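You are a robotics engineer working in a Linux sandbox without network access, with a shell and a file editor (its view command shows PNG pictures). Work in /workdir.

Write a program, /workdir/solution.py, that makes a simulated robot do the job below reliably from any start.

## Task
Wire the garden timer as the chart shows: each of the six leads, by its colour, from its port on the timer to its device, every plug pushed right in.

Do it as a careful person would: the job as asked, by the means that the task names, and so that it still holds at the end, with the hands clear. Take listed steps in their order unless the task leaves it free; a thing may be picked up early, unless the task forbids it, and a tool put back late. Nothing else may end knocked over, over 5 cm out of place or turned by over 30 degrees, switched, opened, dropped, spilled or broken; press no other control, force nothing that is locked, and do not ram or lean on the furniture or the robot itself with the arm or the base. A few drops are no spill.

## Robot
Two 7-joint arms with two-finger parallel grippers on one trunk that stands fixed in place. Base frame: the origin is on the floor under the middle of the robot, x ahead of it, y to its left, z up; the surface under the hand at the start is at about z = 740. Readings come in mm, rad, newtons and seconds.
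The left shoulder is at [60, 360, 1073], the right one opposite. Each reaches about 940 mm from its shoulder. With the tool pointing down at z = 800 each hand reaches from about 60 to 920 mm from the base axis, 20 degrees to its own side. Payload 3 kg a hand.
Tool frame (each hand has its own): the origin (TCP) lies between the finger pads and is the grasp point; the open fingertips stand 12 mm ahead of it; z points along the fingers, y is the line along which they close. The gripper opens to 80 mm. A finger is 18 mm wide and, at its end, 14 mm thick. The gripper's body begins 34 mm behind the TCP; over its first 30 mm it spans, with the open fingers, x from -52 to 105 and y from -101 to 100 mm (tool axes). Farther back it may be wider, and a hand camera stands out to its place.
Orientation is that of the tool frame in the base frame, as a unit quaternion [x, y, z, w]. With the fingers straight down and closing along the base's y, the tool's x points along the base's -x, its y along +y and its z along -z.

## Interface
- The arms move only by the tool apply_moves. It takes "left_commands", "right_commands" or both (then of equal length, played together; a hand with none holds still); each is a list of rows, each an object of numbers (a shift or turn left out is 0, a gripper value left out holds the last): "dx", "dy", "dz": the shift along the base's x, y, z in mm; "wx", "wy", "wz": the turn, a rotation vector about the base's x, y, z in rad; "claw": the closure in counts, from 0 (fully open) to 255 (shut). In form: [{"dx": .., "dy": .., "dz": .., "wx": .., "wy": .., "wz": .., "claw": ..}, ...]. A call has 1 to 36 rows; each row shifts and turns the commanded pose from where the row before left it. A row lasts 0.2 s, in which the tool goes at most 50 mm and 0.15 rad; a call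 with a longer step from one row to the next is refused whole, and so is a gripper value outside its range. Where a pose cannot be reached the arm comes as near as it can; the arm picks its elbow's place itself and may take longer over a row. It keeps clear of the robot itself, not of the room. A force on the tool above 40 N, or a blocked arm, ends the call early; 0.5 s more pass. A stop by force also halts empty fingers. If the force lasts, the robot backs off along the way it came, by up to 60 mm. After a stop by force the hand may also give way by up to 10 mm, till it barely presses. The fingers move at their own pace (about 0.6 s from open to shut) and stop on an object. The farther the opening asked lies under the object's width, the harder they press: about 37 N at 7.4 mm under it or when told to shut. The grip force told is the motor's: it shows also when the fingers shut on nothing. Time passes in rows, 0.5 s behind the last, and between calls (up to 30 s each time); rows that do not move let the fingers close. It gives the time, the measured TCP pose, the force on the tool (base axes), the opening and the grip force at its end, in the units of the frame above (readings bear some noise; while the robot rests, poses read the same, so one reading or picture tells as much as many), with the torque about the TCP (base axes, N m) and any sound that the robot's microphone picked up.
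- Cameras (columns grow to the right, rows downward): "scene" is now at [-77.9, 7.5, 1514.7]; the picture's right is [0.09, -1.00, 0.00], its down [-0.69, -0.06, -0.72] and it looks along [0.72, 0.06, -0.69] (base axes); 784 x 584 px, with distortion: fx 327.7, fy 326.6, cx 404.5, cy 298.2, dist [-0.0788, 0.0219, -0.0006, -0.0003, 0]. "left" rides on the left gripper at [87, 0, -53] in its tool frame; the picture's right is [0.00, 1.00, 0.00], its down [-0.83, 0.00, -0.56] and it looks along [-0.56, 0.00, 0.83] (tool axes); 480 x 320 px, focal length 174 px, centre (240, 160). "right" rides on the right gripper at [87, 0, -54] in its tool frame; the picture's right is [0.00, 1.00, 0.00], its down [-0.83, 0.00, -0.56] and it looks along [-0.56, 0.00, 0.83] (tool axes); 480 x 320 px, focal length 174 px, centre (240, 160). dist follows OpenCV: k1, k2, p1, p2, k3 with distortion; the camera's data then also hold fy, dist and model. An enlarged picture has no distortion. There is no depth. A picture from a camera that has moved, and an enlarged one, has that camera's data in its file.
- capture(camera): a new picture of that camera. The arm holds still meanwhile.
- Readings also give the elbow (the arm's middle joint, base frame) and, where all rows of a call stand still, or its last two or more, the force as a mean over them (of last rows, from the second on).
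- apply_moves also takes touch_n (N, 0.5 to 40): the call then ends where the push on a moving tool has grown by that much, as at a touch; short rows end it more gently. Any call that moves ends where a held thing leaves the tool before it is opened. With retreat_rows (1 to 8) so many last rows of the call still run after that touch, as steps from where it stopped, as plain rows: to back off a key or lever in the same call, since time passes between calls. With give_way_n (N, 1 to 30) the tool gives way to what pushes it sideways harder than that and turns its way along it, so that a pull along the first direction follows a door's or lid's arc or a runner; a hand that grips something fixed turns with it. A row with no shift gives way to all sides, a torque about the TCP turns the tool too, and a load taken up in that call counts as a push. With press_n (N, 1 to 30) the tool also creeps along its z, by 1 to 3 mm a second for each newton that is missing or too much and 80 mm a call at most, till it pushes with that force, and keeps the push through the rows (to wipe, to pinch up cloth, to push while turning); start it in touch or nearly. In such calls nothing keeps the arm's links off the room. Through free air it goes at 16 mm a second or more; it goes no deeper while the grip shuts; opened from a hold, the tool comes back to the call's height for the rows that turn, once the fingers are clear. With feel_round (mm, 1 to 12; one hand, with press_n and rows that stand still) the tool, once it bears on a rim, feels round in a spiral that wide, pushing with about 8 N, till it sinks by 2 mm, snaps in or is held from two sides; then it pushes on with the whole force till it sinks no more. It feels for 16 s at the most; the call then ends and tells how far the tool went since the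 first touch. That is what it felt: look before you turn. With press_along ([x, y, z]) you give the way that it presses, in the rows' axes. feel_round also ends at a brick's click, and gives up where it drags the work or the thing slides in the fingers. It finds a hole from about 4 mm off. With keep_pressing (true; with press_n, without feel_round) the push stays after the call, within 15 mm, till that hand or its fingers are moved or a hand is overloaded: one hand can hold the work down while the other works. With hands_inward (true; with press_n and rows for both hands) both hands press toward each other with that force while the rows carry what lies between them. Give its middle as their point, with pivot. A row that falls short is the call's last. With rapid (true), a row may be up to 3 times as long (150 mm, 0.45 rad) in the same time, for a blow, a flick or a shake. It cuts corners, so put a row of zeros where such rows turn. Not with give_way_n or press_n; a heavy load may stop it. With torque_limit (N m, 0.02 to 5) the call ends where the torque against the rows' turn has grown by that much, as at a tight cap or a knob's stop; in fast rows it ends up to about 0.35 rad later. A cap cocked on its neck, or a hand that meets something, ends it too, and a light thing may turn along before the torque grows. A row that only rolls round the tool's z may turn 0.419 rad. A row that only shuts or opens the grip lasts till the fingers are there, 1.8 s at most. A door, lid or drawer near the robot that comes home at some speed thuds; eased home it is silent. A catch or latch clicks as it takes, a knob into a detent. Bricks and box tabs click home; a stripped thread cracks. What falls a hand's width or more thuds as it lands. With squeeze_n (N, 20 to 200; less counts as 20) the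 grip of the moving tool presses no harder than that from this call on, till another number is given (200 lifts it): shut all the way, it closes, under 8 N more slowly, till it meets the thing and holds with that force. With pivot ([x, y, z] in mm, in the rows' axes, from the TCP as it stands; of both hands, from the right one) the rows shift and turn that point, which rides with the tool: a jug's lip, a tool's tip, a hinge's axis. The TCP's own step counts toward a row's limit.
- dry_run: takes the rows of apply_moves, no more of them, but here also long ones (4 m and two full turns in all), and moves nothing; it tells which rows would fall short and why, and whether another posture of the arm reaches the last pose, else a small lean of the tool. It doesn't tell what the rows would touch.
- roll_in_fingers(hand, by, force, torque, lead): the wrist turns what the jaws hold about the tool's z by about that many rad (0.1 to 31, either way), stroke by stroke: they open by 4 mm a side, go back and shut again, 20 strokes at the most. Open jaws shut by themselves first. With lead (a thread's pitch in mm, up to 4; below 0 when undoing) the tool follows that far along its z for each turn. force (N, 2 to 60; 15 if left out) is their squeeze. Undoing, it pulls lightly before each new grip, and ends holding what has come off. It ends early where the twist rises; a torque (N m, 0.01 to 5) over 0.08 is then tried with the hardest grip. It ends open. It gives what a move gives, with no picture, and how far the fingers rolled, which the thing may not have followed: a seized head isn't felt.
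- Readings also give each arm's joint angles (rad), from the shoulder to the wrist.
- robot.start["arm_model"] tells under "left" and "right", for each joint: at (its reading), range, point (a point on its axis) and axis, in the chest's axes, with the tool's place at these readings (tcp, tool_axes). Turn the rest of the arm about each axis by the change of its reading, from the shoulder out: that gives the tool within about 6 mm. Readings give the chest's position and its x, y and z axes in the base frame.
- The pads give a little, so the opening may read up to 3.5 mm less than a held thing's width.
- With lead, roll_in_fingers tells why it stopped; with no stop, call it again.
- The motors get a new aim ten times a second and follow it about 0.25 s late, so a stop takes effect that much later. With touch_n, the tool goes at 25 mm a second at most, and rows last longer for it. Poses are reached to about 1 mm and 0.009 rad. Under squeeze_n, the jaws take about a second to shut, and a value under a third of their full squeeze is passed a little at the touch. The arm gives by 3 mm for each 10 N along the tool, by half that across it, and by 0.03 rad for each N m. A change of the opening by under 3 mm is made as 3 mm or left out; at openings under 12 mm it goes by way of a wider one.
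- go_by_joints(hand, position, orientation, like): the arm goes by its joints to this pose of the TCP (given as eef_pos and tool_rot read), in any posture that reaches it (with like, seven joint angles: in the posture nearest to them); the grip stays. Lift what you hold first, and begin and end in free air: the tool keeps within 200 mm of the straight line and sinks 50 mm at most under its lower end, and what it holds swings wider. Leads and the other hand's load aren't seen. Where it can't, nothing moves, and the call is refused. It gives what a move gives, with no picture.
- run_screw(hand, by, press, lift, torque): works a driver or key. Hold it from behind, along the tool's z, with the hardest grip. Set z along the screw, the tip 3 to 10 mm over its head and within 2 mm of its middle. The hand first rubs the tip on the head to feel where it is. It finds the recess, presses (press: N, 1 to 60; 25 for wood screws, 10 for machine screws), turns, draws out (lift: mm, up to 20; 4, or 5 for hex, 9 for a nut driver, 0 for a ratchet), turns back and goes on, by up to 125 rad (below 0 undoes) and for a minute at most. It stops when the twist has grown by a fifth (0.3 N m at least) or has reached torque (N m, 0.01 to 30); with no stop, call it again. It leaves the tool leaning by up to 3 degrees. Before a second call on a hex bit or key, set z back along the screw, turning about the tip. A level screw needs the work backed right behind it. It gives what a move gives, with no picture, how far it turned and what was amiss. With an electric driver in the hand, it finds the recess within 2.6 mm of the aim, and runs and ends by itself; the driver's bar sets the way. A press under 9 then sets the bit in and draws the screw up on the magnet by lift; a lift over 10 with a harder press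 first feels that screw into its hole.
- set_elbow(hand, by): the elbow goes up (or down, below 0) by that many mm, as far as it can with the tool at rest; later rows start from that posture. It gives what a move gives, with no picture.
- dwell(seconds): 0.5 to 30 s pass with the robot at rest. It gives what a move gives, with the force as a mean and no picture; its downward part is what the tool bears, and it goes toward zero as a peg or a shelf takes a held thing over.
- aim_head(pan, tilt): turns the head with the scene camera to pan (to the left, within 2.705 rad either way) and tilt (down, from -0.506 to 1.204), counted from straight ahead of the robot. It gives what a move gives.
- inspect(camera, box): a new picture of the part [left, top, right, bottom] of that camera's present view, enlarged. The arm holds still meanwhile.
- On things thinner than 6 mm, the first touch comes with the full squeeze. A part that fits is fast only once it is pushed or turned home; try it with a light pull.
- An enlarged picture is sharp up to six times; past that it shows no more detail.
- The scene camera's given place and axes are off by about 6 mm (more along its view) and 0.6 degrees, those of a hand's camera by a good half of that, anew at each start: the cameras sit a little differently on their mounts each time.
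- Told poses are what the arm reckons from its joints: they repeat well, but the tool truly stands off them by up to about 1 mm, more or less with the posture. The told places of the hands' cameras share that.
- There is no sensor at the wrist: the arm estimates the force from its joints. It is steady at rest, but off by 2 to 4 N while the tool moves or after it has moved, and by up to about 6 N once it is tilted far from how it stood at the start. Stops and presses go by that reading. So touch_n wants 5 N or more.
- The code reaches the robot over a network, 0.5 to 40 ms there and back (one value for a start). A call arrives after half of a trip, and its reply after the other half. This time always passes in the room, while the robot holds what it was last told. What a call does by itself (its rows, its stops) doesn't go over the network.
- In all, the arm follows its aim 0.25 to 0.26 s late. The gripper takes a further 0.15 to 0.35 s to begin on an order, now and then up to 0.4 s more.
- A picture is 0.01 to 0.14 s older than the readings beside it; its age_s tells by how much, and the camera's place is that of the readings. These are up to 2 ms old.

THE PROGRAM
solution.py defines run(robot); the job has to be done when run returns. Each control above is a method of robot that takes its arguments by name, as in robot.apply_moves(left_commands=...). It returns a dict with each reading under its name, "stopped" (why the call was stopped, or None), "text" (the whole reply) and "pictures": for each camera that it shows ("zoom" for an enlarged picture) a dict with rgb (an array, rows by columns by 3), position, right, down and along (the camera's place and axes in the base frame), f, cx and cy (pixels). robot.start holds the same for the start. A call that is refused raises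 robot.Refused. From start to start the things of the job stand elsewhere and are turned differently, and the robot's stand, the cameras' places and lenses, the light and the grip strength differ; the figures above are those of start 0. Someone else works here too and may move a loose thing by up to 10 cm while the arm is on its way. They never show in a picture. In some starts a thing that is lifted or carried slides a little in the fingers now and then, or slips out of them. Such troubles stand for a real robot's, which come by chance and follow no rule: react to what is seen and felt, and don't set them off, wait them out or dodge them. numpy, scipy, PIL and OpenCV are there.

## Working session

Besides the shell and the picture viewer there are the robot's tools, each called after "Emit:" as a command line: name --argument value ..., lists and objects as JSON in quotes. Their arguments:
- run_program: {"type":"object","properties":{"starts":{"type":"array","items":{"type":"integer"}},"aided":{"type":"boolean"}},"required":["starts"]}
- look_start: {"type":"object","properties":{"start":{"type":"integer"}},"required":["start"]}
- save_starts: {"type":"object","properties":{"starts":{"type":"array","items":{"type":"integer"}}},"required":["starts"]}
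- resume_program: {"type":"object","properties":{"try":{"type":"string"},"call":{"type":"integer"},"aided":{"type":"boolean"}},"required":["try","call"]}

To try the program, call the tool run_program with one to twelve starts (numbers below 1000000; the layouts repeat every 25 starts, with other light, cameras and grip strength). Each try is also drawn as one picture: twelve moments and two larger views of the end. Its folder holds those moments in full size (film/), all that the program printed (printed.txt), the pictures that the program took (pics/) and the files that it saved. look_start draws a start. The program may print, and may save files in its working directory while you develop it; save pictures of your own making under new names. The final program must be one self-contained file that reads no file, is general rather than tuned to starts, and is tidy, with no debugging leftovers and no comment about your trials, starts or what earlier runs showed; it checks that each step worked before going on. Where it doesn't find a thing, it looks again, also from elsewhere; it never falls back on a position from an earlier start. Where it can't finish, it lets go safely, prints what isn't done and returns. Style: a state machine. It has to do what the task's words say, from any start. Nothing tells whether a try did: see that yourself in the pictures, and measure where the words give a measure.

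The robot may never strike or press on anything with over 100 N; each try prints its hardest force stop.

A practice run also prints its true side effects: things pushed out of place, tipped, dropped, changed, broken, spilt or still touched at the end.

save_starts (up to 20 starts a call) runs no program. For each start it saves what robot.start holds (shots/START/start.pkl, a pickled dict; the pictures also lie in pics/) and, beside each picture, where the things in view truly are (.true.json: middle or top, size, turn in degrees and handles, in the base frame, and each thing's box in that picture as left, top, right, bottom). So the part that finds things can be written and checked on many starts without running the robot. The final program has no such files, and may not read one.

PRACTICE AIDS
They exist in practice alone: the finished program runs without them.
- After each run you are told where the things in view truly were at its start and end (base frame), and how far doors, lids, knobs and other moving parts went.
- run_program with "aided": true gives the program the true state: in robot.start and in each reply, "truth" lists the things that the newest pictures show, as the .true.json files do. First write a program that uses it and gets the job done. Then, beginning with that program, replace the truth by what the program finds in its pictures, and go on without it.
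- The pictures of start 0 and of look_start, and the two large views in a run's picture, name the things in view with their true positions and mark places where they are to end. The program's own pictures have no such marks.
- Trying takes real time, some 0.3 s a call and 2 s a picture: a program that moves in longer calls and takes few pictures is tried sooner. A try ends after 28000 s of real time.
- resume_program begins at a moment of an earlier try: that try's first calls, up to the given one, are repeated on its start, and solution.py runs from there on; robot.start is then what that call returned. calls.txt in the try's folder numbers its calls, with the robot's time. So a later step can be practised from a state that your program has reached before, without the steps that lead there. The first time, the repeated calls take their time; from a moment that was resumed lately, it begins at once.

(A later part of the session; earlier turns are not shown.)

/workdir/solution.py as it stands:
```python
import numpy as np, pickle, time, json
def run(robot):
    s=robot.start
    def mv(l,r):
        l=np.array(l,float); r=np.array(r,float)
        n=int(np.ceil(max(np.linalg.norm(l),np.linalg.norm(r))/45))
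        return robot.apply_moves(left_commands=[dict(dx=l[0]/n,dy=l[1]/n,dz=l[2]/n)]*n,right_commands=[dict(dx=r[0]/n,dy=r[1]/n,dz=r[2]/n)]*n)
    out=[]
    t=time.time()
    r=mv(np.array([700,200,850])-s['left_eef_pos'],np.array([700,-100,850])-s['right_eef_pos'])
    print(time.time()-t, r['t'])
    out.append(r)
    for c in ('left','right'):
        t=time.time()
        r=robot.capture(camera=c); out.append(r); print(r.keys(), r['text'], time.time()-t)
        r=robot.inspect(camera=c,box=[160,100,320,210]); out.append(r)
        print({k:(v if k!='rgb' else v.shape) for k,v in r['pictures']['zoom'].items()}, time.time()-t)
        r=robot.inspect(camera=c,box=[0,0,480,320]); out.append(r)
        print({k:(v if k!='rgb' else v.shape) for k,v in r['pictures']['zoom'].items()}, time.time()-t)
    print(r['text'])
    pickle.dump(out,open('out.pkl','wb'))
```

```bash
cd /workdir; ls runs/004_start0/pics; python3 -c "
import cv2,numpy as np
a=[cv2.imread(f'runs/003_start0/pics/00{i}_zoom.png') for i in (3,4,6,7)]
cv2.imwrite('dev/v/a.png',np.vstack([np.hstack(a[:2]),np.hstack(a[2:])]))
a=[cv2.imread(f'runs/004_start0/pics/{n}.png') for n in ('002_left','003_zoom','005_right','006_zoom')]
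cv2.imwrite('dev/v/b.png',cv2.resize(np.vstack([np.hstack(a[:2]),np.hstack(a[2:])]),None,fx=1.7,fy=1.7,interpolation=cv2.INTER_CUBIC))
"
```

```text
000_left.json
000_left.png
000_right.json
000_right.png
000_scene.json
000_scene.png
002_left.json
002_left.png
003_zoom.json
003_zoom.png
004_zoom.json
004_zoom.png
005_right.json
005_right.png
006_zoom.json
006_zoom.png
007_zoom.json
007_zoom.png
```

View /workdir/dev/v/a.png

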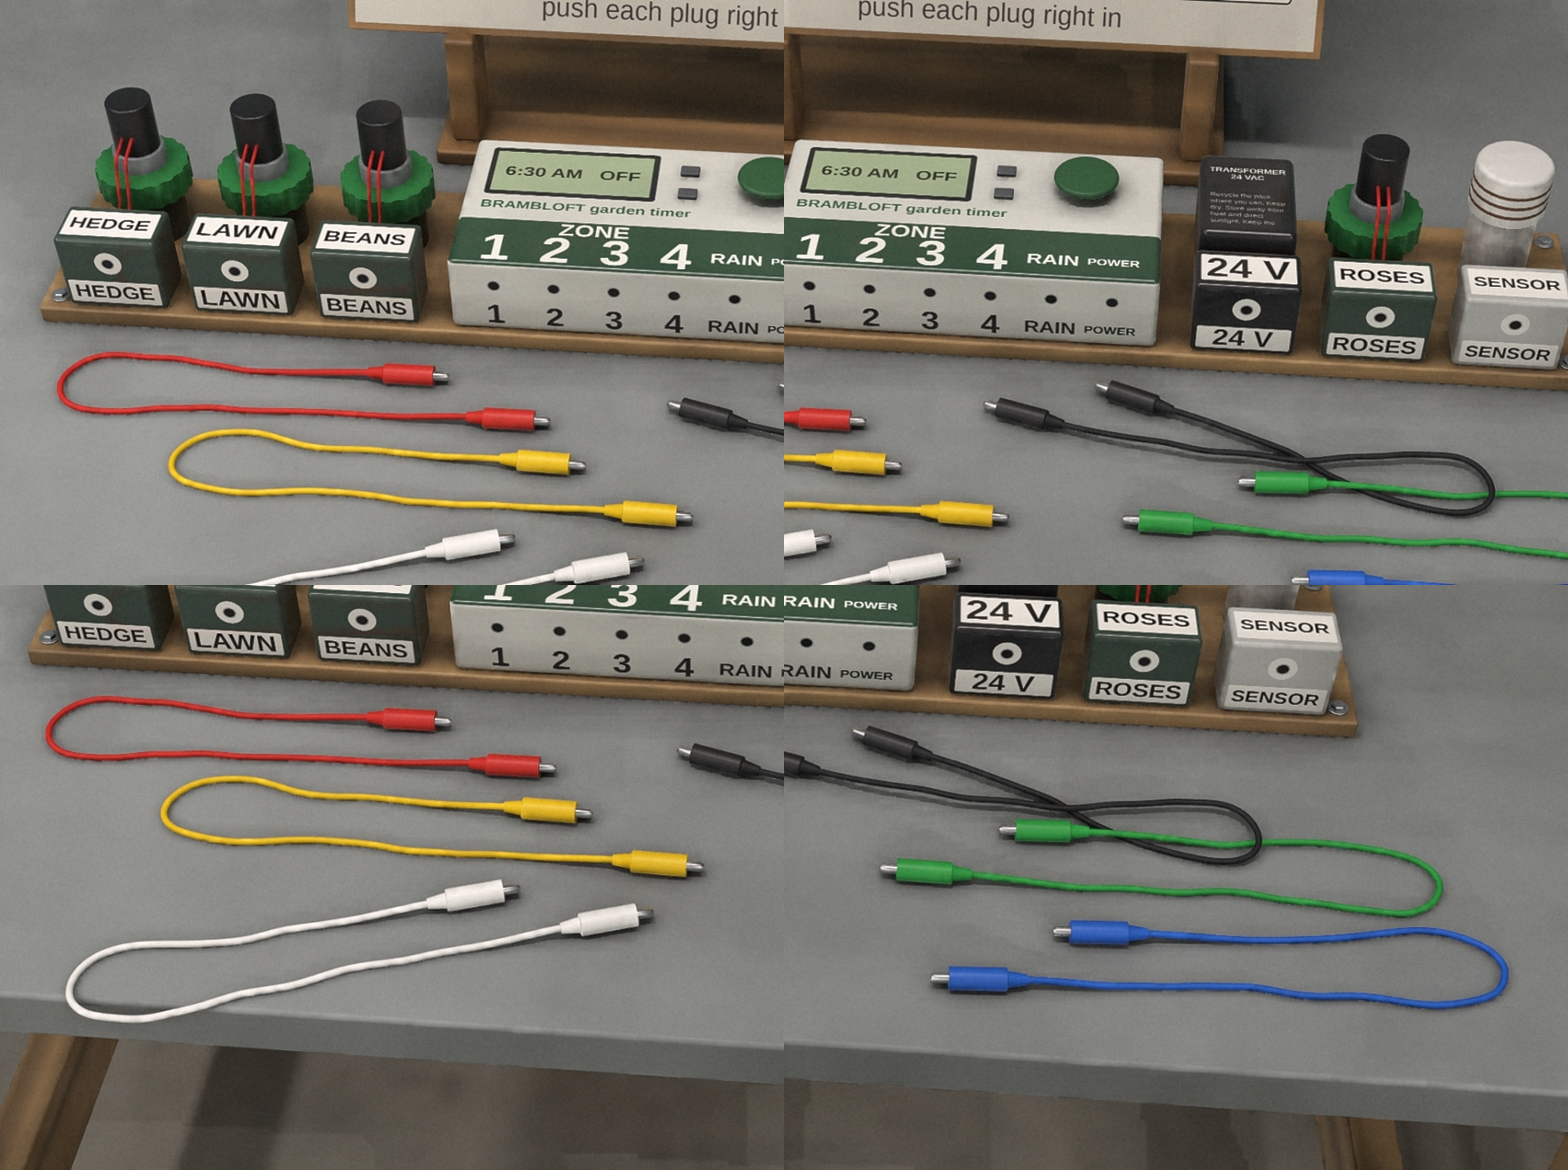

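View /workdir/dev/v/b.png

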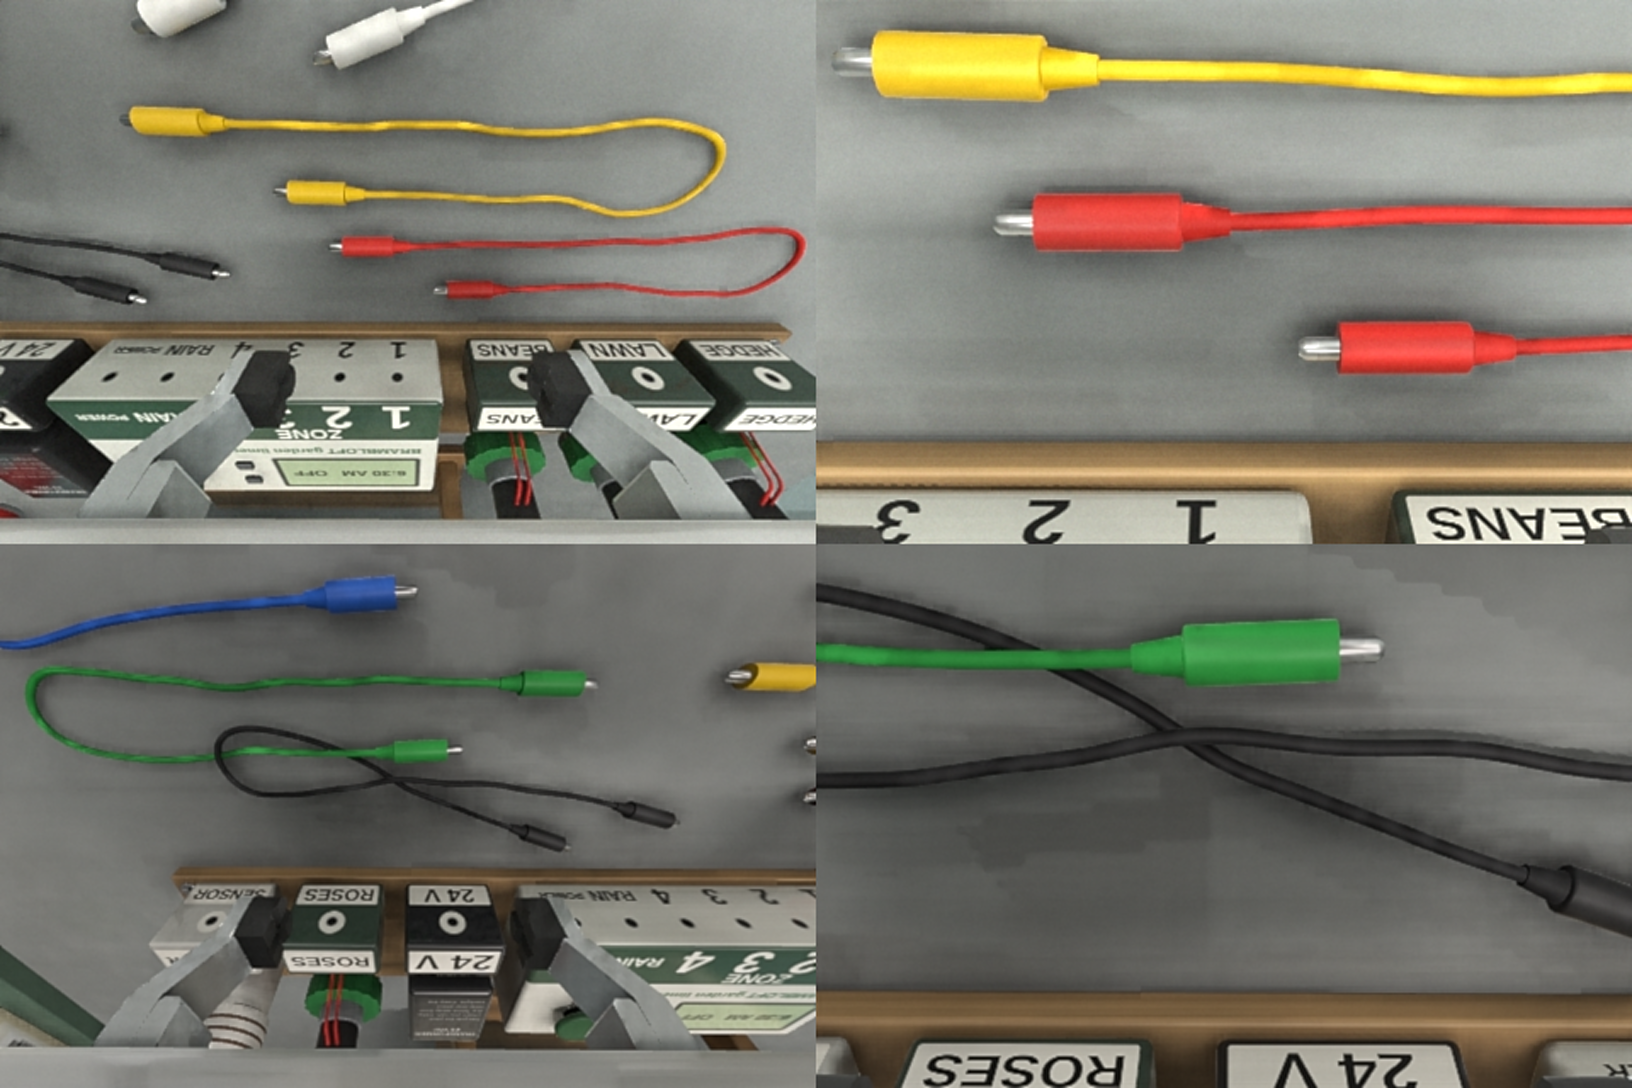

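View /workdir/runs/004_start0/film.png

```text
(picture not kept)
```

```bash
cd /workdir; cat > dev/base.py <<'E'
import numpy as np, pickle, time, cv2
from scipy.spatial.transform import Rotation as Rot
R0=np.diag([-1.,1,-1])
def tool(yaw,tilt=0.):
    return Rot.from_euler('z',yaw,degrees=True).as_matrix()@Rot.from_euler('y',-tilt,degrees=True).as_matrix()@R0
class B:
    def __init__(s,robot):
        s.robot=robot; s.r=robot.start; s.log=[]
    def pose(s,h): return np.array(s.r[h+'_eef_pos'],float),Rot.from_quat(s.r[h+'_tool_rot']).as_matrix()
    def go(s,h,p,R=None,step=45,claw=None,still=0,**kw):
        p0,R_0=s.pose(h)
        d=np.array(p,float)-p0
        w=np.zeros(3) if R is None else Rot.from_matrix(R@R_0.T).as_rotvec()
        n=max(1,int(np.ceil(max(np.linalg.norm(d)/step,np.linalg.norm(w)/0.14))))
        row=dict(zip(('dx','dy','dz','wx','wy','wz'),map(float,np.r_[d,w]/n)))
        if claw is not None: row['claw']=claw
        rows=[row]*n+[{'dx':0}]*still
        while rows:
            s.r=s.robot.apply_moves(**{h+'_commands':rows[:36]},**kw); rows=rows[36:]
            if s.r['stopped']: print('STOP',s.r['stopped']); break
        p1,R1=s.pose(h)
        return np.linalg.norm(p1-p)
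    def rows(s,h,rows,**kw):
        s.r=s.robot.apply_moves(**{h+'_commands':rows},**kw); return s.r
    def show(s,h,tag=''):
        r=s.r
        print(tag,r['t'],r[h+'_eef_pos'],r[h+'_tool_rot'],'F',r[h+'_contact_force'],'M',r[h+'_moment'],'gap',r[h+'_finger_gap'],r[h+'_grip_force'],r['stopped'], [l for l in r['text'].split('\n') if ':' not in l or l.split(':')[0] not in r])
    def pic(s,cam,box=None):
        r=s.robot.capture(camera=cam) if box is None else s.robot.inspect(camera=cam,box=list(box))
        p=r['pictures'][cam if box is None else 'zoom']
        if cam!='scene': p['tcp']=s.pose(cam)
        p['cam']=cam
        s.log.append(p); s.truth=r.get('truth')
        return p
    def look(s,cam,pt,zoom):
        p,R=s.pose(cam)
        q=R.T@(np.array(pt,float)-p)-[87,0,-53]
        x,y,z=q[1],q@[-.827,0,-.563],q@[-.563,0,.827]
        u,v=240+174.2*x/z,160+174.2*y/z
        w,h=240/zoom,160/zoom
        u=np.clip(u,w,480-w);v=np.clip(v,h,320-h)
        return s.pic(cam,[int(u-w),int(v-h),int(u-w)+int(2*w),int(v-h)+int(2*h)])
E
cat > dev/e1.py <<'E'
def run(robot):
    b=B(robot)
    b.go('right',[450,-450,1000])
    Y=103+np.array([324,246,168,90,54,18,-18,-54,-90,-168,-246,-324.])
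    for h,ys in (('left',[390,270,160,50]),('right',[160,50,-65,-180])):
        b.go(h,[600,ys[0],900],tool(0,0),claw=0)
        for y in ys:
            for (yaw,tilt,dist,z) in ((0,0,70,860),(0,35,130,860),(35,20,110,850),(-35,20,110,850)):
                c=np.array([767,y,0])
                p=c-dist*np.array([np.cos(np.radians(yaw)),np.sin(np.radians(yaw)),0])+[0,0,z]
                e=b.go(h,p,tool(yaw,tilt),still=1)
                if e>2: print(h,y,yaw,tilt,e)
                b.pic(h)
                for dy in (-45,45): b.look(h,[767,y+dy,785],3)
        b.go(h,[450,450 if h=='left' else -450,1000],tool(0,0))
    pickle.dump(b.log,open('log.pkl','wb'))
E
cat dev/base.py dev/e1.py > solution.py
```

```text
(no output)
```

Emit:
run_program --starts '[0]'

```text
start 0: the program ran to its end; ended at 80 s after 133 calls; force stops 0; side effects: none; picture: runs/005_start0/film.png
truly, at the start (base frame, mm): green lead middle [658.0, -194.0, 742.0]; green plug middle [641.0, -27.0, 746.0], turned 174.0 degrees; green plug middle [677.0, -91.0, 746.0], turned -162.0 degrees; yellow lead middle [657.0, 251.0, 742.0]; yellow plug middle [638.0, 84.0, 746.0], turned 172.0 degrees; yellow plug middle [673.0, 148.0, 746.0], turned 175.0 degrees; red lead middle [720.0, 340.0, 742.0]; red plug middle [706.0, 173.0, 746.0], turned 177.0 degrees; red plug middle [739.0, 238.0, 746.0], turned 5.0 degrees; blue lead middle [593.0, -222.0, 742.0]; blue plug middle [569.0, -56.0, 746.0], turned 47.0 degrees; blue plug middle [606.0, -119.0, 746.0], turned 129.0 degrees; white lead middle [558.0, 270.0, 742.0]; white plug middle [596.0, 107.0, 746.0], turned -167.0 degrees; white plug middle [607.0, 179.0, 746.0], turned -165.0 degrees; black lead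 middle [697.0, -103.0, 746.0]
truly, at the end (base frame, mm): green lead middle [658.0, -194.0, 742.0]; green plug middle [641.0, -27.0, 746.0], turned 174.0 degrees; green plug middle [677.0, -91.0, 746.0], turned -162.0 degrees; yellow lead middle [657.0, 251.0, 742.0]; yellow plug middle [638.0, 84.0, 746.0], turned 172.0 degrees; yellow plug middle [673.0, 148.0, 746.0], turned 175.0 degrees; red lead middle [720.0, 340.0, 742.0]; red plug middle [706.0, 173.0, 746.0], turned 177.0 degrees; red plug middle [739.0, 238.0, 746.0], turned 5.0 degrees; blue lead middle [593.0, -222.0, 742.0]; blue plug middle [569.0, -56.0, 746.0], turned 47.0 degrees; blue plug middle [606.0, -119.0, 746.0], turned 129.0 degrees; white lead middle [558.0, 270.0, 742.0]; white plug middle [596.0, 107.0, 746.0], turned -167.0 degrees; white plug middle [607.0, 179.0, 746.0], turned -165.0 degrees; black lead middle [697.0, -103.0, 746.0]
right 160 0 0 19.695177074603862
right 160 -35 20 22.802283076871902
```

```bash
cd /workdir; ls runs/005_start0; cd dev; python3 -c "
from util import *
L=pickle.load(open('../runs/005_start0/log.pkl','rb'))
print(len(L))
grid([p['rgb'][::-1,::-1] for p in L[12:24]],3,'v/a.png',1.15)
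for p in L[0:12:3]+L[48:60:3]:
    t,R=p['tcp']; print(R.T@(p['position']-t),R.T@p['along'],R.T@p['right'])
"
```

```text
calls.txt
film
film.png
log.pkl
pics
printed.txt
solution.py
96
[ 86.2016276   -0.72759837 -54.        ] [-0.56319867 -0.0012264   0.8263    ] [-1.5999988e-03  9.9999880e-01  4.0000000e-04]
[ 86.10575345  -0.30105464 -53.99406069] [-0.56309562 -0.00154454  0.82639779] [-1.70491885e-03  1.00000561e+00  7.20641297e-04]
[ 86.39039737  -0.18812225 -53.91172277] [-0.56266334 -0.00213341  0.82675732] [-3.61502697e-04  9.99971620e-01  2.38302027e-03]
[ 85.93437859  -0.77332189 -53.61393988] [-5.63454046e-01  4.18215558e-04  8.26042507e-01] [-2.81927504e-05  9.99980763e-01 -4.61069290e-04]
[ 86.59382861   1.00617139 -53.17138766] [-0.56264788 -0.00185212  0.8266249 ] [-0.0015998  0.9999998  0.0011032]
[ 86.63561196   0.8022226  -53.09093311] [-5.63077681e-01 -5.28329016e-04  8.26451224e-01] [2.96175270e-04 1.00001123e+00 7.52500108e-04]
[ 87.27236039   0.84109152 -53.20195182] [-0.56324476 -0.00221904  0.82623367] [-2.15586375e-04  1.00001931e+00  2.52064108e-03]
[ 86.9750835    0.82541722 -53.10605931] [-0.56440454 -0.00085607  0.82553445] [-2.27538190e-04  1.00000812e+00  7.93765773e-04]
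```

View /workdir/dev/v/a.png

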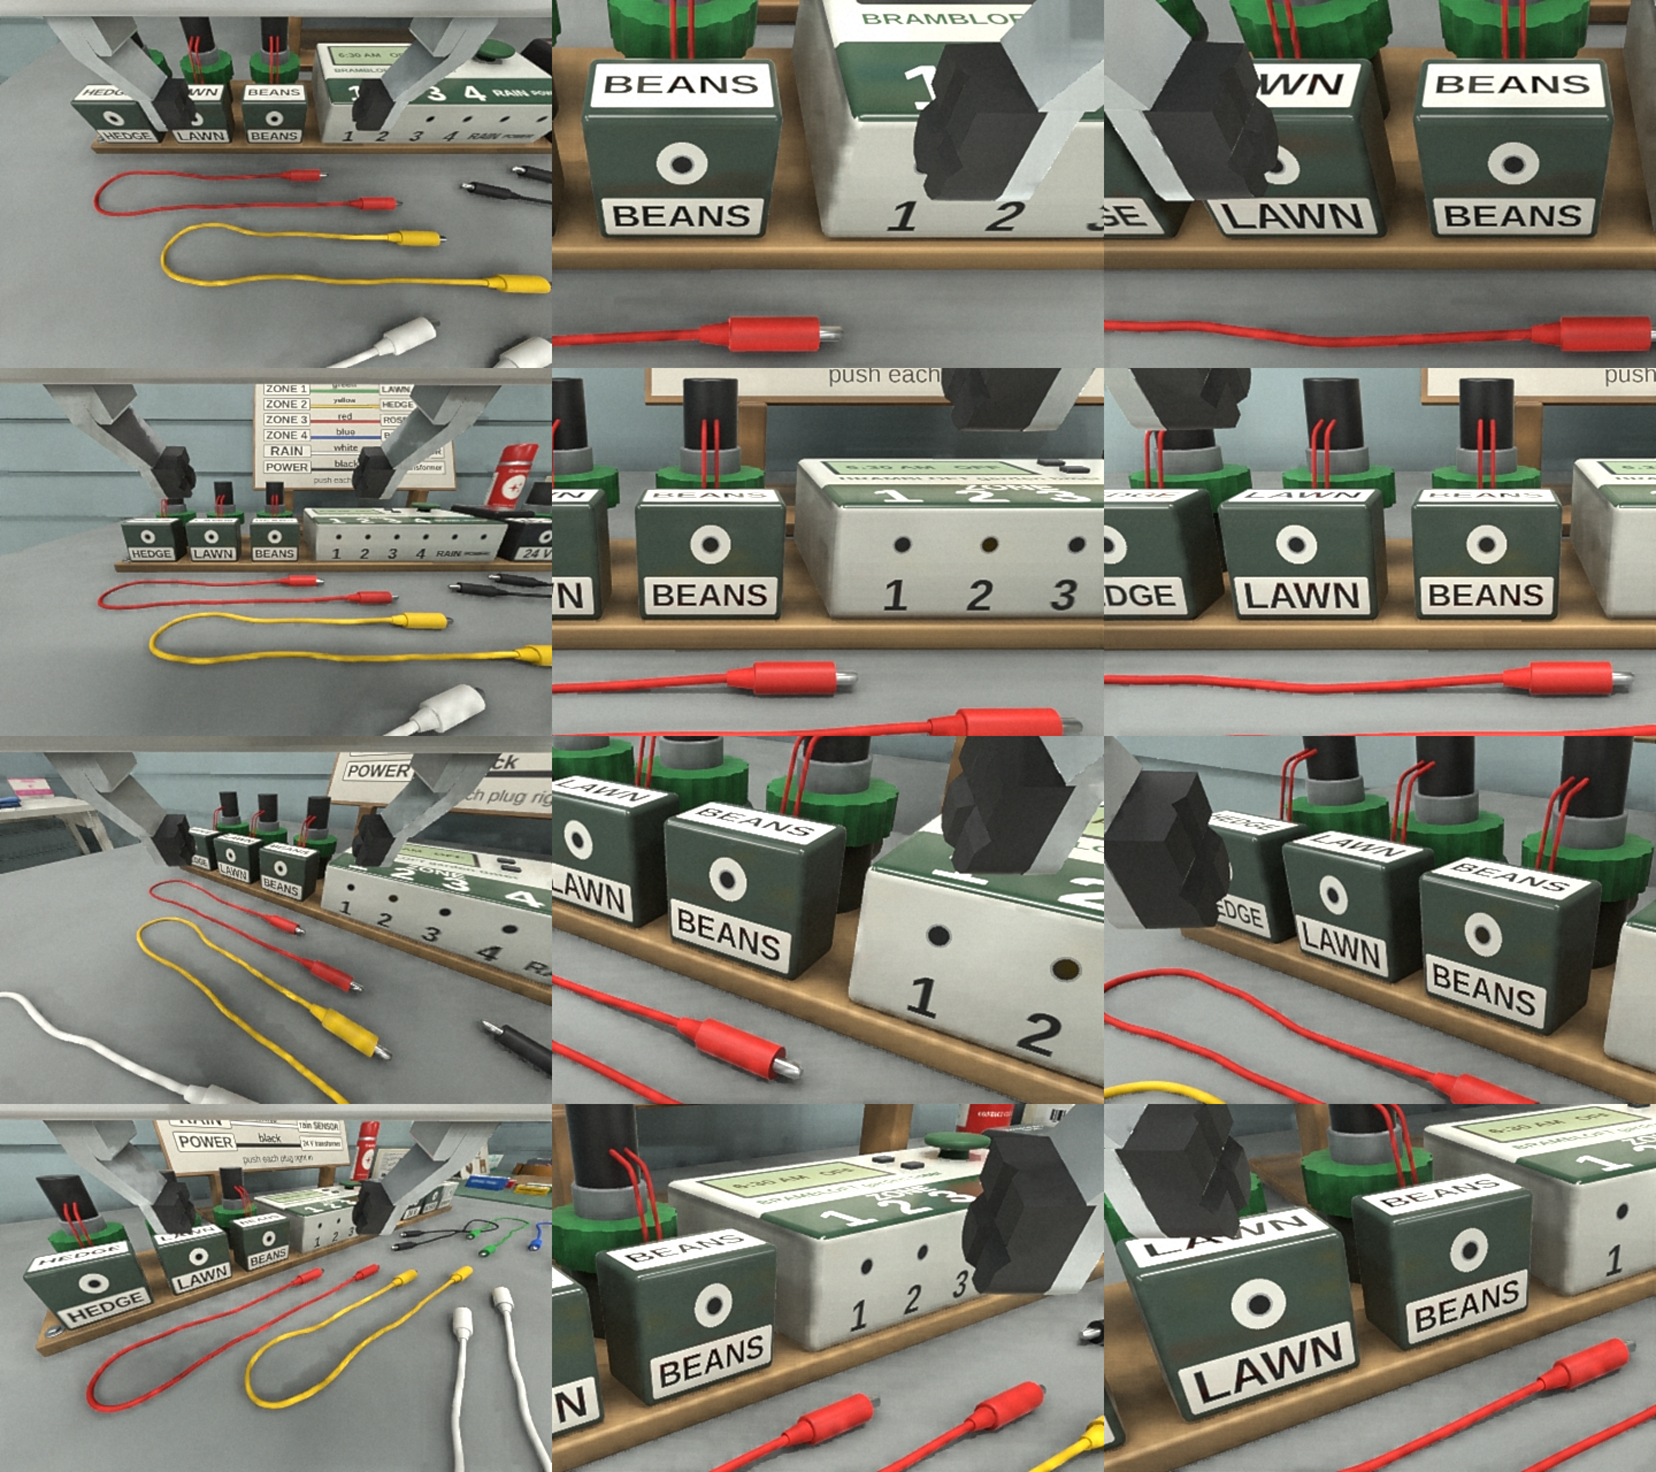

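```bash
cd /workdir/dev; cat > ba.py <<'E'
from util import *
from scipy.optimize import least_squares
from scipy.spatial.transform import Rotation as Rot
import sys
L=pickle.load(open('../runs/005_start0/log.pkl','rb'))
Y=103+np.array([324,246,168,90,54,18,-18,-54,-90,-168,-246,-324.])
P=np.c_[np.full(12,767.),Y,np.full(12,785.)]
def cam(p,x):
    R=np.c_[p['right'],p['down'],p['along']]
    return p['position']+R@x[:3], R@Rot.from_rotvec(x[3:6]).as_matrix()
def proj(p,x,X):
    t,R=cam(p,x); q=(X-t)@R
    f=p['f']*(1+x[6])
    return np.stack([p['cx']+f*q[...,0]/q[...,2]+x[7],p['cy']+f*q[...,1]/q[...,2]+x[8]],-1),q[...,2]
def detect(p,x,X,rad):
    s=0.25;n=int((rad+8)/s)
    g=np.arange(-n,n+1)*s
    G=X+np.stack([0*g[None]+0*g[:,None],g[None]+0*g[:,None],g[:,None]+0*g[None]],-1)
    uv,z=proj(p,x,G)
    if z.min()<10 or uv.min()<0 or uv[...,0].max()>479 or uv[...,1].max()>319: return
    if p['f']/z.mean()<1.2: return
    im=cv2.remap(p['rgb'].astype(np.float32).mean(2),uv[...,0].astype(np.float32),uv[...,1].astype(np.float32),cv2.INTER_LINEAR)
    k=np.arange(-24,25)*s; r=np.hypot(k[None],k[:,None]); T=np.clip((r-3.2)/1+.5,0,1).astype(np.float32)
    m=cv2.matchTemplate(im,T,cv2.TM_CCOEFF_NORMED,mask=(r<6).astype(np.float32))
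    m[~np.isfinite(m)]=0
    j,i=np.unravel_index(m.argmax(),m.shape)
    if m[j,i]<.9 or not(0<j<m.shape[0]-1 and 0<i<m.shape[1]-1): return
    di=.5*(m[j,i-1]-m[j,i+1])/(m[j,i-1]-2*m[j,i]+m[j,i+1]);dj=.5*(m[j-1,i]-m[j+1,i])/(m[j-1,i]-2*m[j,i]+m[j+1,i])
    return proj(p,x,X+[0,g[24]+(i+di)*s,g[24]+(j+dj)*s])[0],m[j,i],im
H={'left':np.zeros(9),'right':np.zeros(9)}
for rad in (9,4,2):
    obs=[]
    for k,p in enumerate(L):
        for i in range(12):
            d=detect(p,H[p['cam']],P[i],rad)
            if d: obs.append((k,i,d[0],d[1]))
    def res(v):
        h={'left':v[:9],'right':v[9:18]};Q=v[18:].reshape(12,3);o=[]
        for k,i,uv,_ in obs:
            a,z=proj(L[k],h[L[k]['cam']],Q[i]);o.append((a-uv)*z/L[k]['f'])
        return np.concatenate(o)
    s=least_squares(res,np.r_[H['left'],H['right'],P.ravel()],loss='soft_l1',f_scale=.4,x_scale='jac')
    H={'left':s.x[:9],'right':s.x[9:18]};P=s.x[18:].reshape(12,3)
    print(len(obs),np.std(s.fun),np.median(abs(s.fun)),np.median([o[3] for o in obs]))
np.set_printoptions(precision=4,suppress=True)
print(H);print(P.round(2));print(np.diff(P[:,1]))
pickle.dump((H,P),open('ba0.pkl','wb'))
r=s.fun.reshape(-1,2)
for k in range(0,96,3):
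    m=[j for j,o in enumerate(obs) if o[0]//3==k//3]
    if m: print(k,len(m),r[m].mean(0).round(2),r[m].std(0).round(2),end=' | ')
E
time python3 ba.py
```

```text
159 0.1584572074241391 0.1082939209803047 0.99166584
199 0.1759863691524061 0.11502154905352882 0.9819648
205 0.17846711428462828 0.12458152623843186 0.98214936
{'left': array([-0.4005,  3.9535,  4.1665,  0.0012, -0.0001, -0.0025, -0.0076,
        0.0382,  0.2613]), 'right': array([ 2.977 ,  1.9488, -5.3601, -0.0019, -0.0027, -0.0034,  0.0083,
        0.5922, -0.4276])}
[[ 777.27  426.09  787.61]
 [ 777.13  348.01  787.77]
 [ 777.27  269.9   787.84]
 [ 777.39  190.79  787.97]
 [ 777.33  154.77  788.04]
 [ 777.3   118.69  788.09]
 [ 777.32   82.69  788.07]
 [ 777.24   46.66  788.16]
 [ 777.19   10.66  788.23]
 [ 777.21  -68.44  788.21]
 [ 777.2  -146.45  788.21]
 [ 777.14 -224.49  788.23]]
[-78.087  -78.1058 -79.1103 -36.0194 -36.081  -36.0043 -36.0213 -36.0037
 -79.1047 -78.0051 -78.0428]
0 2 [ 0.12 -0.21] [0.01 0.01] | 3 5 [-0.06  0.02] [0.14 0.02] | 6 4 [ 0.18 -0.13] [0.11 0.05] | 9 5 [0.18 0.18] [0.1  0.05] | 12 2 [0.05 0.01] [0.04 0.03] | 15 5 [-0.27  0.18] [0.04 0.02] | 18 6 [-0.09 -0.07] [0.11 0.03] | 21 6 [-0.05  0.11] [0.12 0.04] | 24 4 [-0.48 -0.04] [0.07 0.09] | 27 10 [-0.16 -0.07] [0.06 0.06] | 30 8 [ 0.21 -0.12] [0.04 0.05] | 33 9 [0.06 0.17] [0.14 0.08] | 36 5 [-0.04 -0.01] [0.06 0.08] | 39 10 [ 0.08 -0.14] [0.09 0.1 ] | 42 10 [ 0.27 -0.1 ] [0.09 0.1 ] | 45 9 [-0.22  0.17] [0.05 0.09] | 48 6 [ 0.   -0.12] [0.1  0.04] | 51 10 [ 0.12 -0.17] [0.08 0.07] | 54 8 [-0.04  0.31] [0.08 0.12] | 57 8 [ 0.32 -0.16] [0.07 0.07] | 60 5 [0.1  0.11] [0.09 0.05] | 63 10 [-0.02 -0.01] [0.04 0.06] | 66 9 [-0.3   0.17] [0.04 0.08] | 69 9 [ 0.03 -0.14] [0.06 0.03] | 72 2 [ 0.06 -0.  ] [0.06 0.02] | 75 6 [0.06 0.12]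 [0.04 0.03] | 78 6 [-0.3   0.15] [0.16 0.04] | 81 7 [-0.03 -0.17] [0.04 0.07] | 84 3 [ 0.04 -0.04] [0.05 0.05] | 87 5 [-0.13  0.09] [0.15 0.03] | 90 5 [0.08 0.25] [0.11 0.04] | 93 6 [-0.01 -0.21] [0.1  0.12] | 
real	0m11.941s
user	0m14.703s
sys	0m0.139s
```

```bash
cd /workdir/dev; cat > ms.py <<'E'
from util import *
from scipy.spatial.transform import Rotation as Rot
L=pickle.load(open('../runs/005_start0/log.pkl','rb'))
H,P=pickle.load(open('ba0.pkl','rb'))
def fix(p,cam=None):
    x=H[cam or p['cam']];p=dict(p)
    R=np.c_[p['right'],p['down'],p['along']]
    p['position']=p['position']+R@x[:3]; R=R@Rot.from_rotvec(x[3:6]).as_matrix()
    p['right'],p['down'],p['along']=R.T; p['f']*=1+x[6]; p['cx']+=x[7]; p['cy']+=x[8]
    return p
def proj(p,X):
    q=(X-p['position'])@np.c_[p['right'],p['down'],p['along']]
    return np.stack([p['cx']+p['f']*q[...,0]/q[...,2],p['cy']+p['f']*q[...,1]/q[...,2]],-1)
def rect(p,o,a,b,w,h,s):
    G=np.array(o)+np.arange(int(w*s))[None,:,None]/s*np.array(a)+np.arange(int(h*s))[:,None,None]/s*np.array(b)
    uv=proj(p,G).astype(np.float32)
    return cv2.remap(p['rgb'],uv[...,0],uv[...,1],cv2.INTER_CUBIC)
def ticks(im,s,st=10):
    im=im.copy()
    for i in range(0,im.shape[1],int(st*s)): im[::3,i]=(0,255,255)
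    for i in range(0,im.shape[0],int(st*s)): im[i,::3]=(0,255,255)
    return im
if __name__=='__main__':
    p=fix(load('../runs/004_start0/pics/003_zoom'),'left')
    a=ticks(rect(p,[650,110,746],[0,1,0],[1,0,0],170,110,6),6)
    cv2.imwrite('v/a.png',a[...,::-1])
    F=[fix(p) for p in L]
    def o(k,u,v): # coordinates of the montage
        return (F[12+k],479-(u/1.15-480*(k%3)),319-(v/1.15-320*(k//3)))
    print('solenoid top',tri([o(4,710,379),o(7,820,700+36),o(8,1575,740)]))
    print('wire top',tri([o(4,711,422),o(8,1565,782),o(10,620,1155)]))
    print('box corner TL',tri([o(1,583,115),o(4,637,507),o(7,664,817),o(10,594,1277)]))
    print('box corner TR',tri([o(1,781,115),o(4,786,507),o(7,805,856),o(10,773,1250)]))
    print('box back TL',tri([o(1,590,61),o(4,645,488),o(10,568,1243)]))
    print('timer top L',tri([o(1,851,121),o(4,822,508),o(7,872,870),o(10,815,1238)]))
    print('timer back L',tri([o(4,798,459),o(10,670,1180)]))
    print('green cap',tri([o(1,612,30),o(4,660,470)]))
    print('board corner',tri([o(0,93,150),o(3,116,568),o(9,42,1342)]))
    print('chart bottom left',tri([o(3,251,489),o(6,328,806),o(9,168,1175)]))
E
python3 ms.py
```

```text
solenoid top [831.36844429 266.78912261 842.28720294]
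wire top [839.33938378 271.69607577 830.80886582]
box corner TL [789.47893782 304.88674585 800.55162486]
box corner TR [780.80527723 239.74014733 802.45607016]
box back TL [822.37617495 302.76830412 801.64322513]
timer top L [782.02098393 219.25136417 801.88214579]
timer back L [897.2396184  218.23987913 805.71417944]
green cap [813.2108066  292.74070566 812.17411745]
board corner [771.91714786 470.65573977 749.92565645]
chart bottom left [1004.3075881   317.58139788  828.43610957]
```

View /workdir/dev/v/a.png

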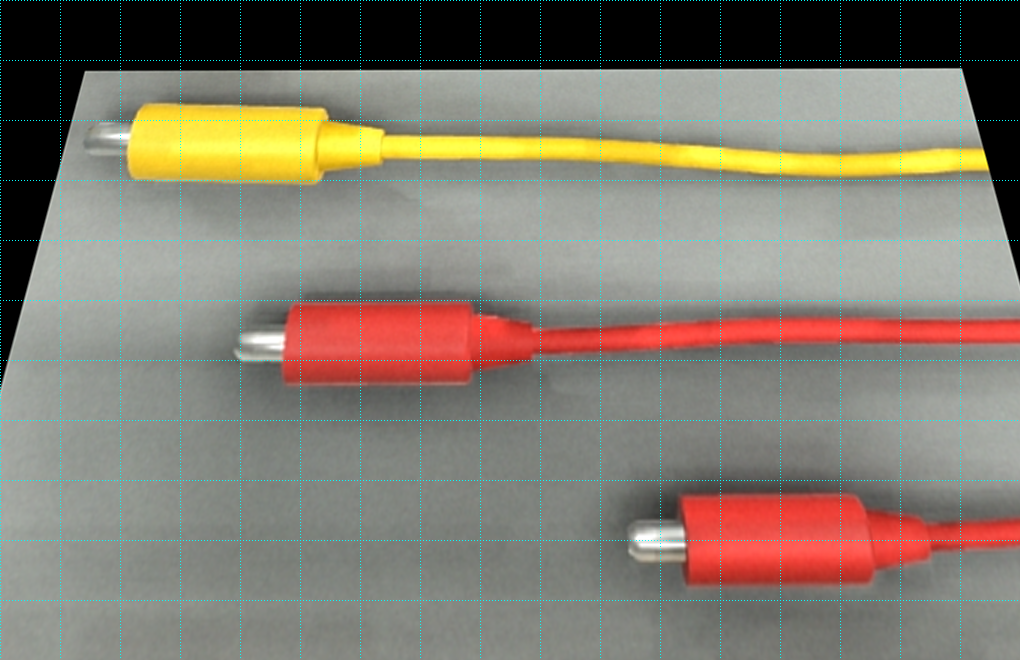

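```bash
cd /workdir; cat > dev/e2.py <<'E'
def cl(mm): return int(round(255*(1-mm/80)))
def run(robot):
    b=B(robot)
    T=8
    h='left'
    b.go('right',[640,-200,840],tool(60,20),claw=0)
    R=tool(-92.5,T)
    b.go(h,[638,84,830],R,claw=cl(30),still=1); b.show(h,'above')
    b.pic(h)
    b.go(h,[638,84,762],R,still=1); b.show(h,'near')
    b.look(h,[638,84,746],3)
    b.go(h,[638,84,745],R,touch_n=5,step=3); b.show(h,'touch')
    b.go(h,[638,84,753.8],R,still=2); b.show(h,'at')
    b.look(h,[638,84,746],3)
    b.rows(h,[{'claw':255}]); b.show(h,'shut')
    b.look(h,[638,84,746],3)
    b.go(h,[638,84,800],R,still=1); b.show(h,'up')
    b.look(h,[638,84,792],3)
    b.look('right',[638,84,792],6)
    R=tool(0,T)
    b.go(h,[730,154.8,795.8],R,still=1); b.show(h,'front')
    b.go(h,[745,154.8,795.8],R,still=2); b.show(h,'front')
    b.look(h,[745,154.8,788],3)
    b.look(h,[745,154.8,788],6)
    b.go('right',[700,-60,810],tool(75,15),claw=0)
    b.look('right',[760,154.8,788],6)
    b.pic('scene',[330,220,460,320])
    for k in range(14):
        b.rows(h,[{'dx':2}]+[{'dx':0}]*2); b.show(h,'push')
        if k in (4,7): b.look('right',[760,154.8,788],6)
        if b.r[h+'_contact_force'][0]<-28: break
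    b.look('right',[760,154.8,788],6)
    b.look(h,[760,154.8,788],6)
    for k in range(5):
        b.rows(h,[{'dx':-2}]+[{'dx':0}]*2); b.show(h,'back')
        if b.r[h+'_contact_force'][0]>-3: break
    b.rows(h,[{'claw':cl(20)}]); b.show(h,'open')
    b.look(h,[760,154.8,788],6)
    b.go(h,b.pose(h)[0]+[-5,0,50])
    b.look(h,[760,154.8,788],4)
    b.look('right',[760,154.8,788],6)
    b.pic('right');b.pic('scene',[280,200,500,360])
    pickle.dump(b.log,open('log.pkl','wb'))
E
cat dev/base.py dev/e2.py > solution.py
```

```text
(no output)
```

Emit:
run_program --starts '[0]' --aided true

```text
start 0: the program ran to its end; ended at 43 s after 50 calls; force stops 0; side effects: none; picture: runs/006_start0/film.png
truly, at the start (base frame, mm): green lead middle [658.0, -194.0, 742.0]; green plug middle [641.0, -27.0, 746.0], turned 174.0 degrees; green plug middle [677.0, -91.0, 746.0], turned -162.0 degrees; yellow lead middle [657.0, 251.0, 742.0]; yellow plug middle [638.0, 84.0, 746.0], turned 172.0 degrees; yellow plug middle [673.0, 148.0, 746.0], turned 175.0 degrees; red lead middle [720.0, 340.0, 742.0]; red plug middle [706.0, 173.0, 746.0], turned 177.0 degrees; red plug middle [739.0, 238.0, 746.0], turned 5.0 degrees; blue lead middle [593.0, -222.0, 742.0]; blue plug middle [569.0, -56.0, 746.0], turned 47.0 degrees; blue plug middle [606.0, -119.0, 746.0], turned 129.0 degrees; white lead middle [558.0, 270.0, 742.0]; white plug middle [596.0, 107.0, 746.0], turned -167.0 degrees; white plug middle [607.0, 179.0, 746.0], turned -165.0 degrees; black lead middle [697.0, -103.0, 746.0]
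truly, at the end (base frame, mm): green lead middle [658.0, -194.0, 742.0]; green plug middle [641.0, -27.0, 746.0], turned 174.0 degrees; green plug middle [677.0, -91.0, 746.0], turned -162.0 degrees; yellow lead middle [670.0, 252.0, 751.0]; yellow plug middle [762.0, 154.0, 787.0], turned -114.0 degrees; yellow plug middle [673.0, 148.0, 746.0], turned 23.0 degrees; red lead middle [720.0, 340.0, 742.0]; red plug middle [706.0, 173.0, 746.0], turned 177.0 degrees; red plug middle [739.0, 238.0, 746.0], turned 5.0 degrees; blue lead middle [593.0, -222.0, 742.0]; blue plug middle [569.0, -56.0, 746.0], turned 47.0 degrees; blue plug middle [606.0, -119.0, 746.0], turned 129.0 degrees; white lead middle [558.0, 270.0, 742.0]; white plug middle [596.0, 107.0, 746.0], turned -167.0 degrees; white plug middle [607.0, 179.0, 746.0], turned -165.0 degrees; black lead middle [697.0, -103.0, 746.0]
ush 19.1 [747.0, 155.4, 795.7] [0.004, 0.998, 0.002, 0.07] F [-1.0, -0.5, 0.1] M [-0.07, -0.16, 0.02] gap 10.6 37.7 None []
push 20.3 [748.8, 155.2, 795.4] [0.004, 0.998, 0.002, 0.07] F [-1.4, 1.4, 0.2] M [-0.29, -0.18, -0.08] gap 10.6 36.9 None []
push 21.4 [751.0, 155.6, 795.3] [0.004, 0.998, 0.002, 0.07] F [0.0, 0.4, 1.1] M [-0.22, 0.01, -0.05] gap 10.6 36.7 None []
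push 22.6 [753.0, 155.8, 795.4] [0.004, 0.998, 0.002, 0.07] F [0.2, 1.5, -0.2] M [-0.35, 0.03, -0.06] gap 10.6 37.0 None []
push 23.7 [755.0, 155.2, 795.1] [0.003, 0.998, 0.002, 0.07] F [-1.5, 2.5, 1.2] M [-0.35, 0.02, -0.09] gap 10.6 37.2 None []
push 24.9 [756.2, 155.3, 795.3] [0.004, 0.998, 0.002, 0.068] F [-4.4, 2.7, -0.9] M [-0.38, -0.05, -0.05] gap 10.6 37.1 None []
push 26.0 [757.1, 155.2, 795.0] [0.004, 0.998, 0.002, 0.068] F [-7.4, 2.6, -0.2] M [-0.32, -0.08, -0.02] gap 10.6 36.6 None []
push 27.2 [758.5, 155.0, 795.2] [0.004, 0.998, 0.002, 0.067] F [-9.9, 0.8, -0.2] M [-0.14, 0.0, 0.02] gap 10.6 36.8 None []
push 28.3 [759.4, 155.3, 795.5] [0.004, 0.998, 0.002, 0.067] F [-15.4, 1.2, 3.5] M [-0.09, -0.09, 0.03] gap 10.6 37.7 None []
push 29.5 [760.3, 155.1, 795.3] [0.004, 0.998, 0.003, 0.066] F [-19.9, 3.4, 5.2] M [-0.22, -0.07, 0.01] gap 10.6 36.4 None []
push 30.6 [763.2, 155.1, 795.1] [0.003, 0.998, 0.003, 0.066] F [-16.4, 3.1, 5.0] M [-0.07, -0.05, 0.09] gap 10.6 36.9 None []
push 31.8 [764.4, 155.0, 795.2] [0.004, 0.998, 0.003, 0.066] F [-17.6, 2.3, 3.2] M [-0.15, -0.12, 0.07] gap 10.6 37.4 None []
push 32.9 [764.5, 154.9, 795.1] [0.003, 0.998, 0.003, 0.065] F [-25.4, 3.4, 4.6] M [-0.15, -0.11, 0.12] gap 10.6 37.3 None []
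push 34.0 [764.9, 154.8, 794.9] [0.003, 0.998, 0.004, 0.061] F [-30.4, 4.7, 4.8] M [-0.06, 0.09, 0.18] gap 10.6 36.7 None []
back 35.3 [764.9, 154.8, 794.9] [0.003, 0.998, 0.003, 0.062] F [-24.2, 2.6, 3.3] M [-0.06, 0.13, 0.16] gap 10.6 36.9 None []
back 36.4 [764.9, 154.8, 794.9] [0.003, 0.998, 0.003, 0.064] F [-17.4, 1.8, 1.6] M [-0.08, 0.1, 0.15] gap 10.6 37.2 None []
back 37.5 [764.8, 154.9, 794.8] [0.003, 0.998, 0.002, 0.065] F [-10.4, 0.9, 0.0] M [-0.08, 0.06, 0.12] gap 10.6 37.3 None []
back 38.7 [764.8, 154.9, 794.8] [0.003, 0.998, 0.002, 0.067] F [-4.2, 0.1, -1.7] M [-0.09, 0.0, 0.09] gap 10.6 37.3 None []
back 39.8 [764.7, 154.9, 794.7] [0.003, 0.998, 0.002, 0.07] F [1.6, -0.5, -3.4] M [-0.1, -0.04, 0.08] gap 10.6 36.7 None []
open 41.4 [764.8, 154.8, 794.8] [0.003, 0.998, 0.002, 0.07] F [-1.3, -0.8, -0.1] M [-0.09, -0.11, 0.06] gap 20.7 0.1 None []
```

```bash
cd /workdir; head -9 runs/006_start0/printed.txt; cd dev; python3 -c "
from util import *
L=pickle.load(open('../runs/006_start0/log.pkl','rb'))
print(len(L))
grid([cv2.resize(p['rgb'],(480,320))[::-1,::-1] if p['cam']!='scene' else cv2.resize(p['rgb'],(480,320),interpolation=cv2.INTER_AREA) for p in L],4,'v/a.png',1)
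"
```

```text
above 5.3 [638.0, 84.5, 829.8] [0.719, 0.691, -0.048, 0.048] F [-0.5, -0.2, 0.9] M [0.01, -0.12, -0.04] gap 30.4 0.0 None []
near 6.5 [638.0, 84.4, 761.5] [0.722, 0.688, -0.052, 0.05] F [-0.2, 0.9, 0.4] M [-0.07, 0.02, 0.05] gap 30.4 0.2 None []
STOP stopped in row 5 (left hand): the force on the tool changed by as much as was asked; the commanded pose now lies on the row's line, as far along as the tool got
touch 8.1 [638.2, 84.5, 753.7] [0.722, 0.689, -0.05, 0.048] F [-2.5, 3.0, 6.1] M [-0.05, 0.04, 0.06] gap 30.4 0.1 stopped in row 5 (left hand): the force on the tool changed by as much as was asked; the commanded pose now lies on the row's line, as far along as the tool got []
at 9.2 [638.2, 83.1, 753.7] [0.722, 0.689, -0.05, 0.048] F [-0.5, 1.0, 0.1] M [-0.05, -0.02, 0.06] gap 30.4 0.0 None []
shut 10.4 [638.1, 83.1, 753.8] [0.719, 0.692, -0.05, 0.048] F [-0.2, 0.2, 0.7] M [0.03, 0.02, 0.07] gap 10.6 37.3 None []
up 11.6 [637.7, 84.3, 799.5] [0.721, 0.689, -0.05, 0.048] F [0.5, -0.1, 0.5] M [0.02, 0.14, 0.24] gap 10.6 37.3 None []
front 15.0 [730.0, 154.6, 796.5] [-0.002, 0.998, -0.002, 0.07] F [-0.1, 0.0, 0.8] M [-0.21, 0.05, 0.01] gap 10.6 36.9 None []
front 16.1 [744.8, 155.5, 795.8] [0.004, 0.998, 0.002, 0.07] F [-1.1, 1.5, -0.3] M [-0.33, -0.1, 0.03] gap 10.6 36.8 None []
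19
```

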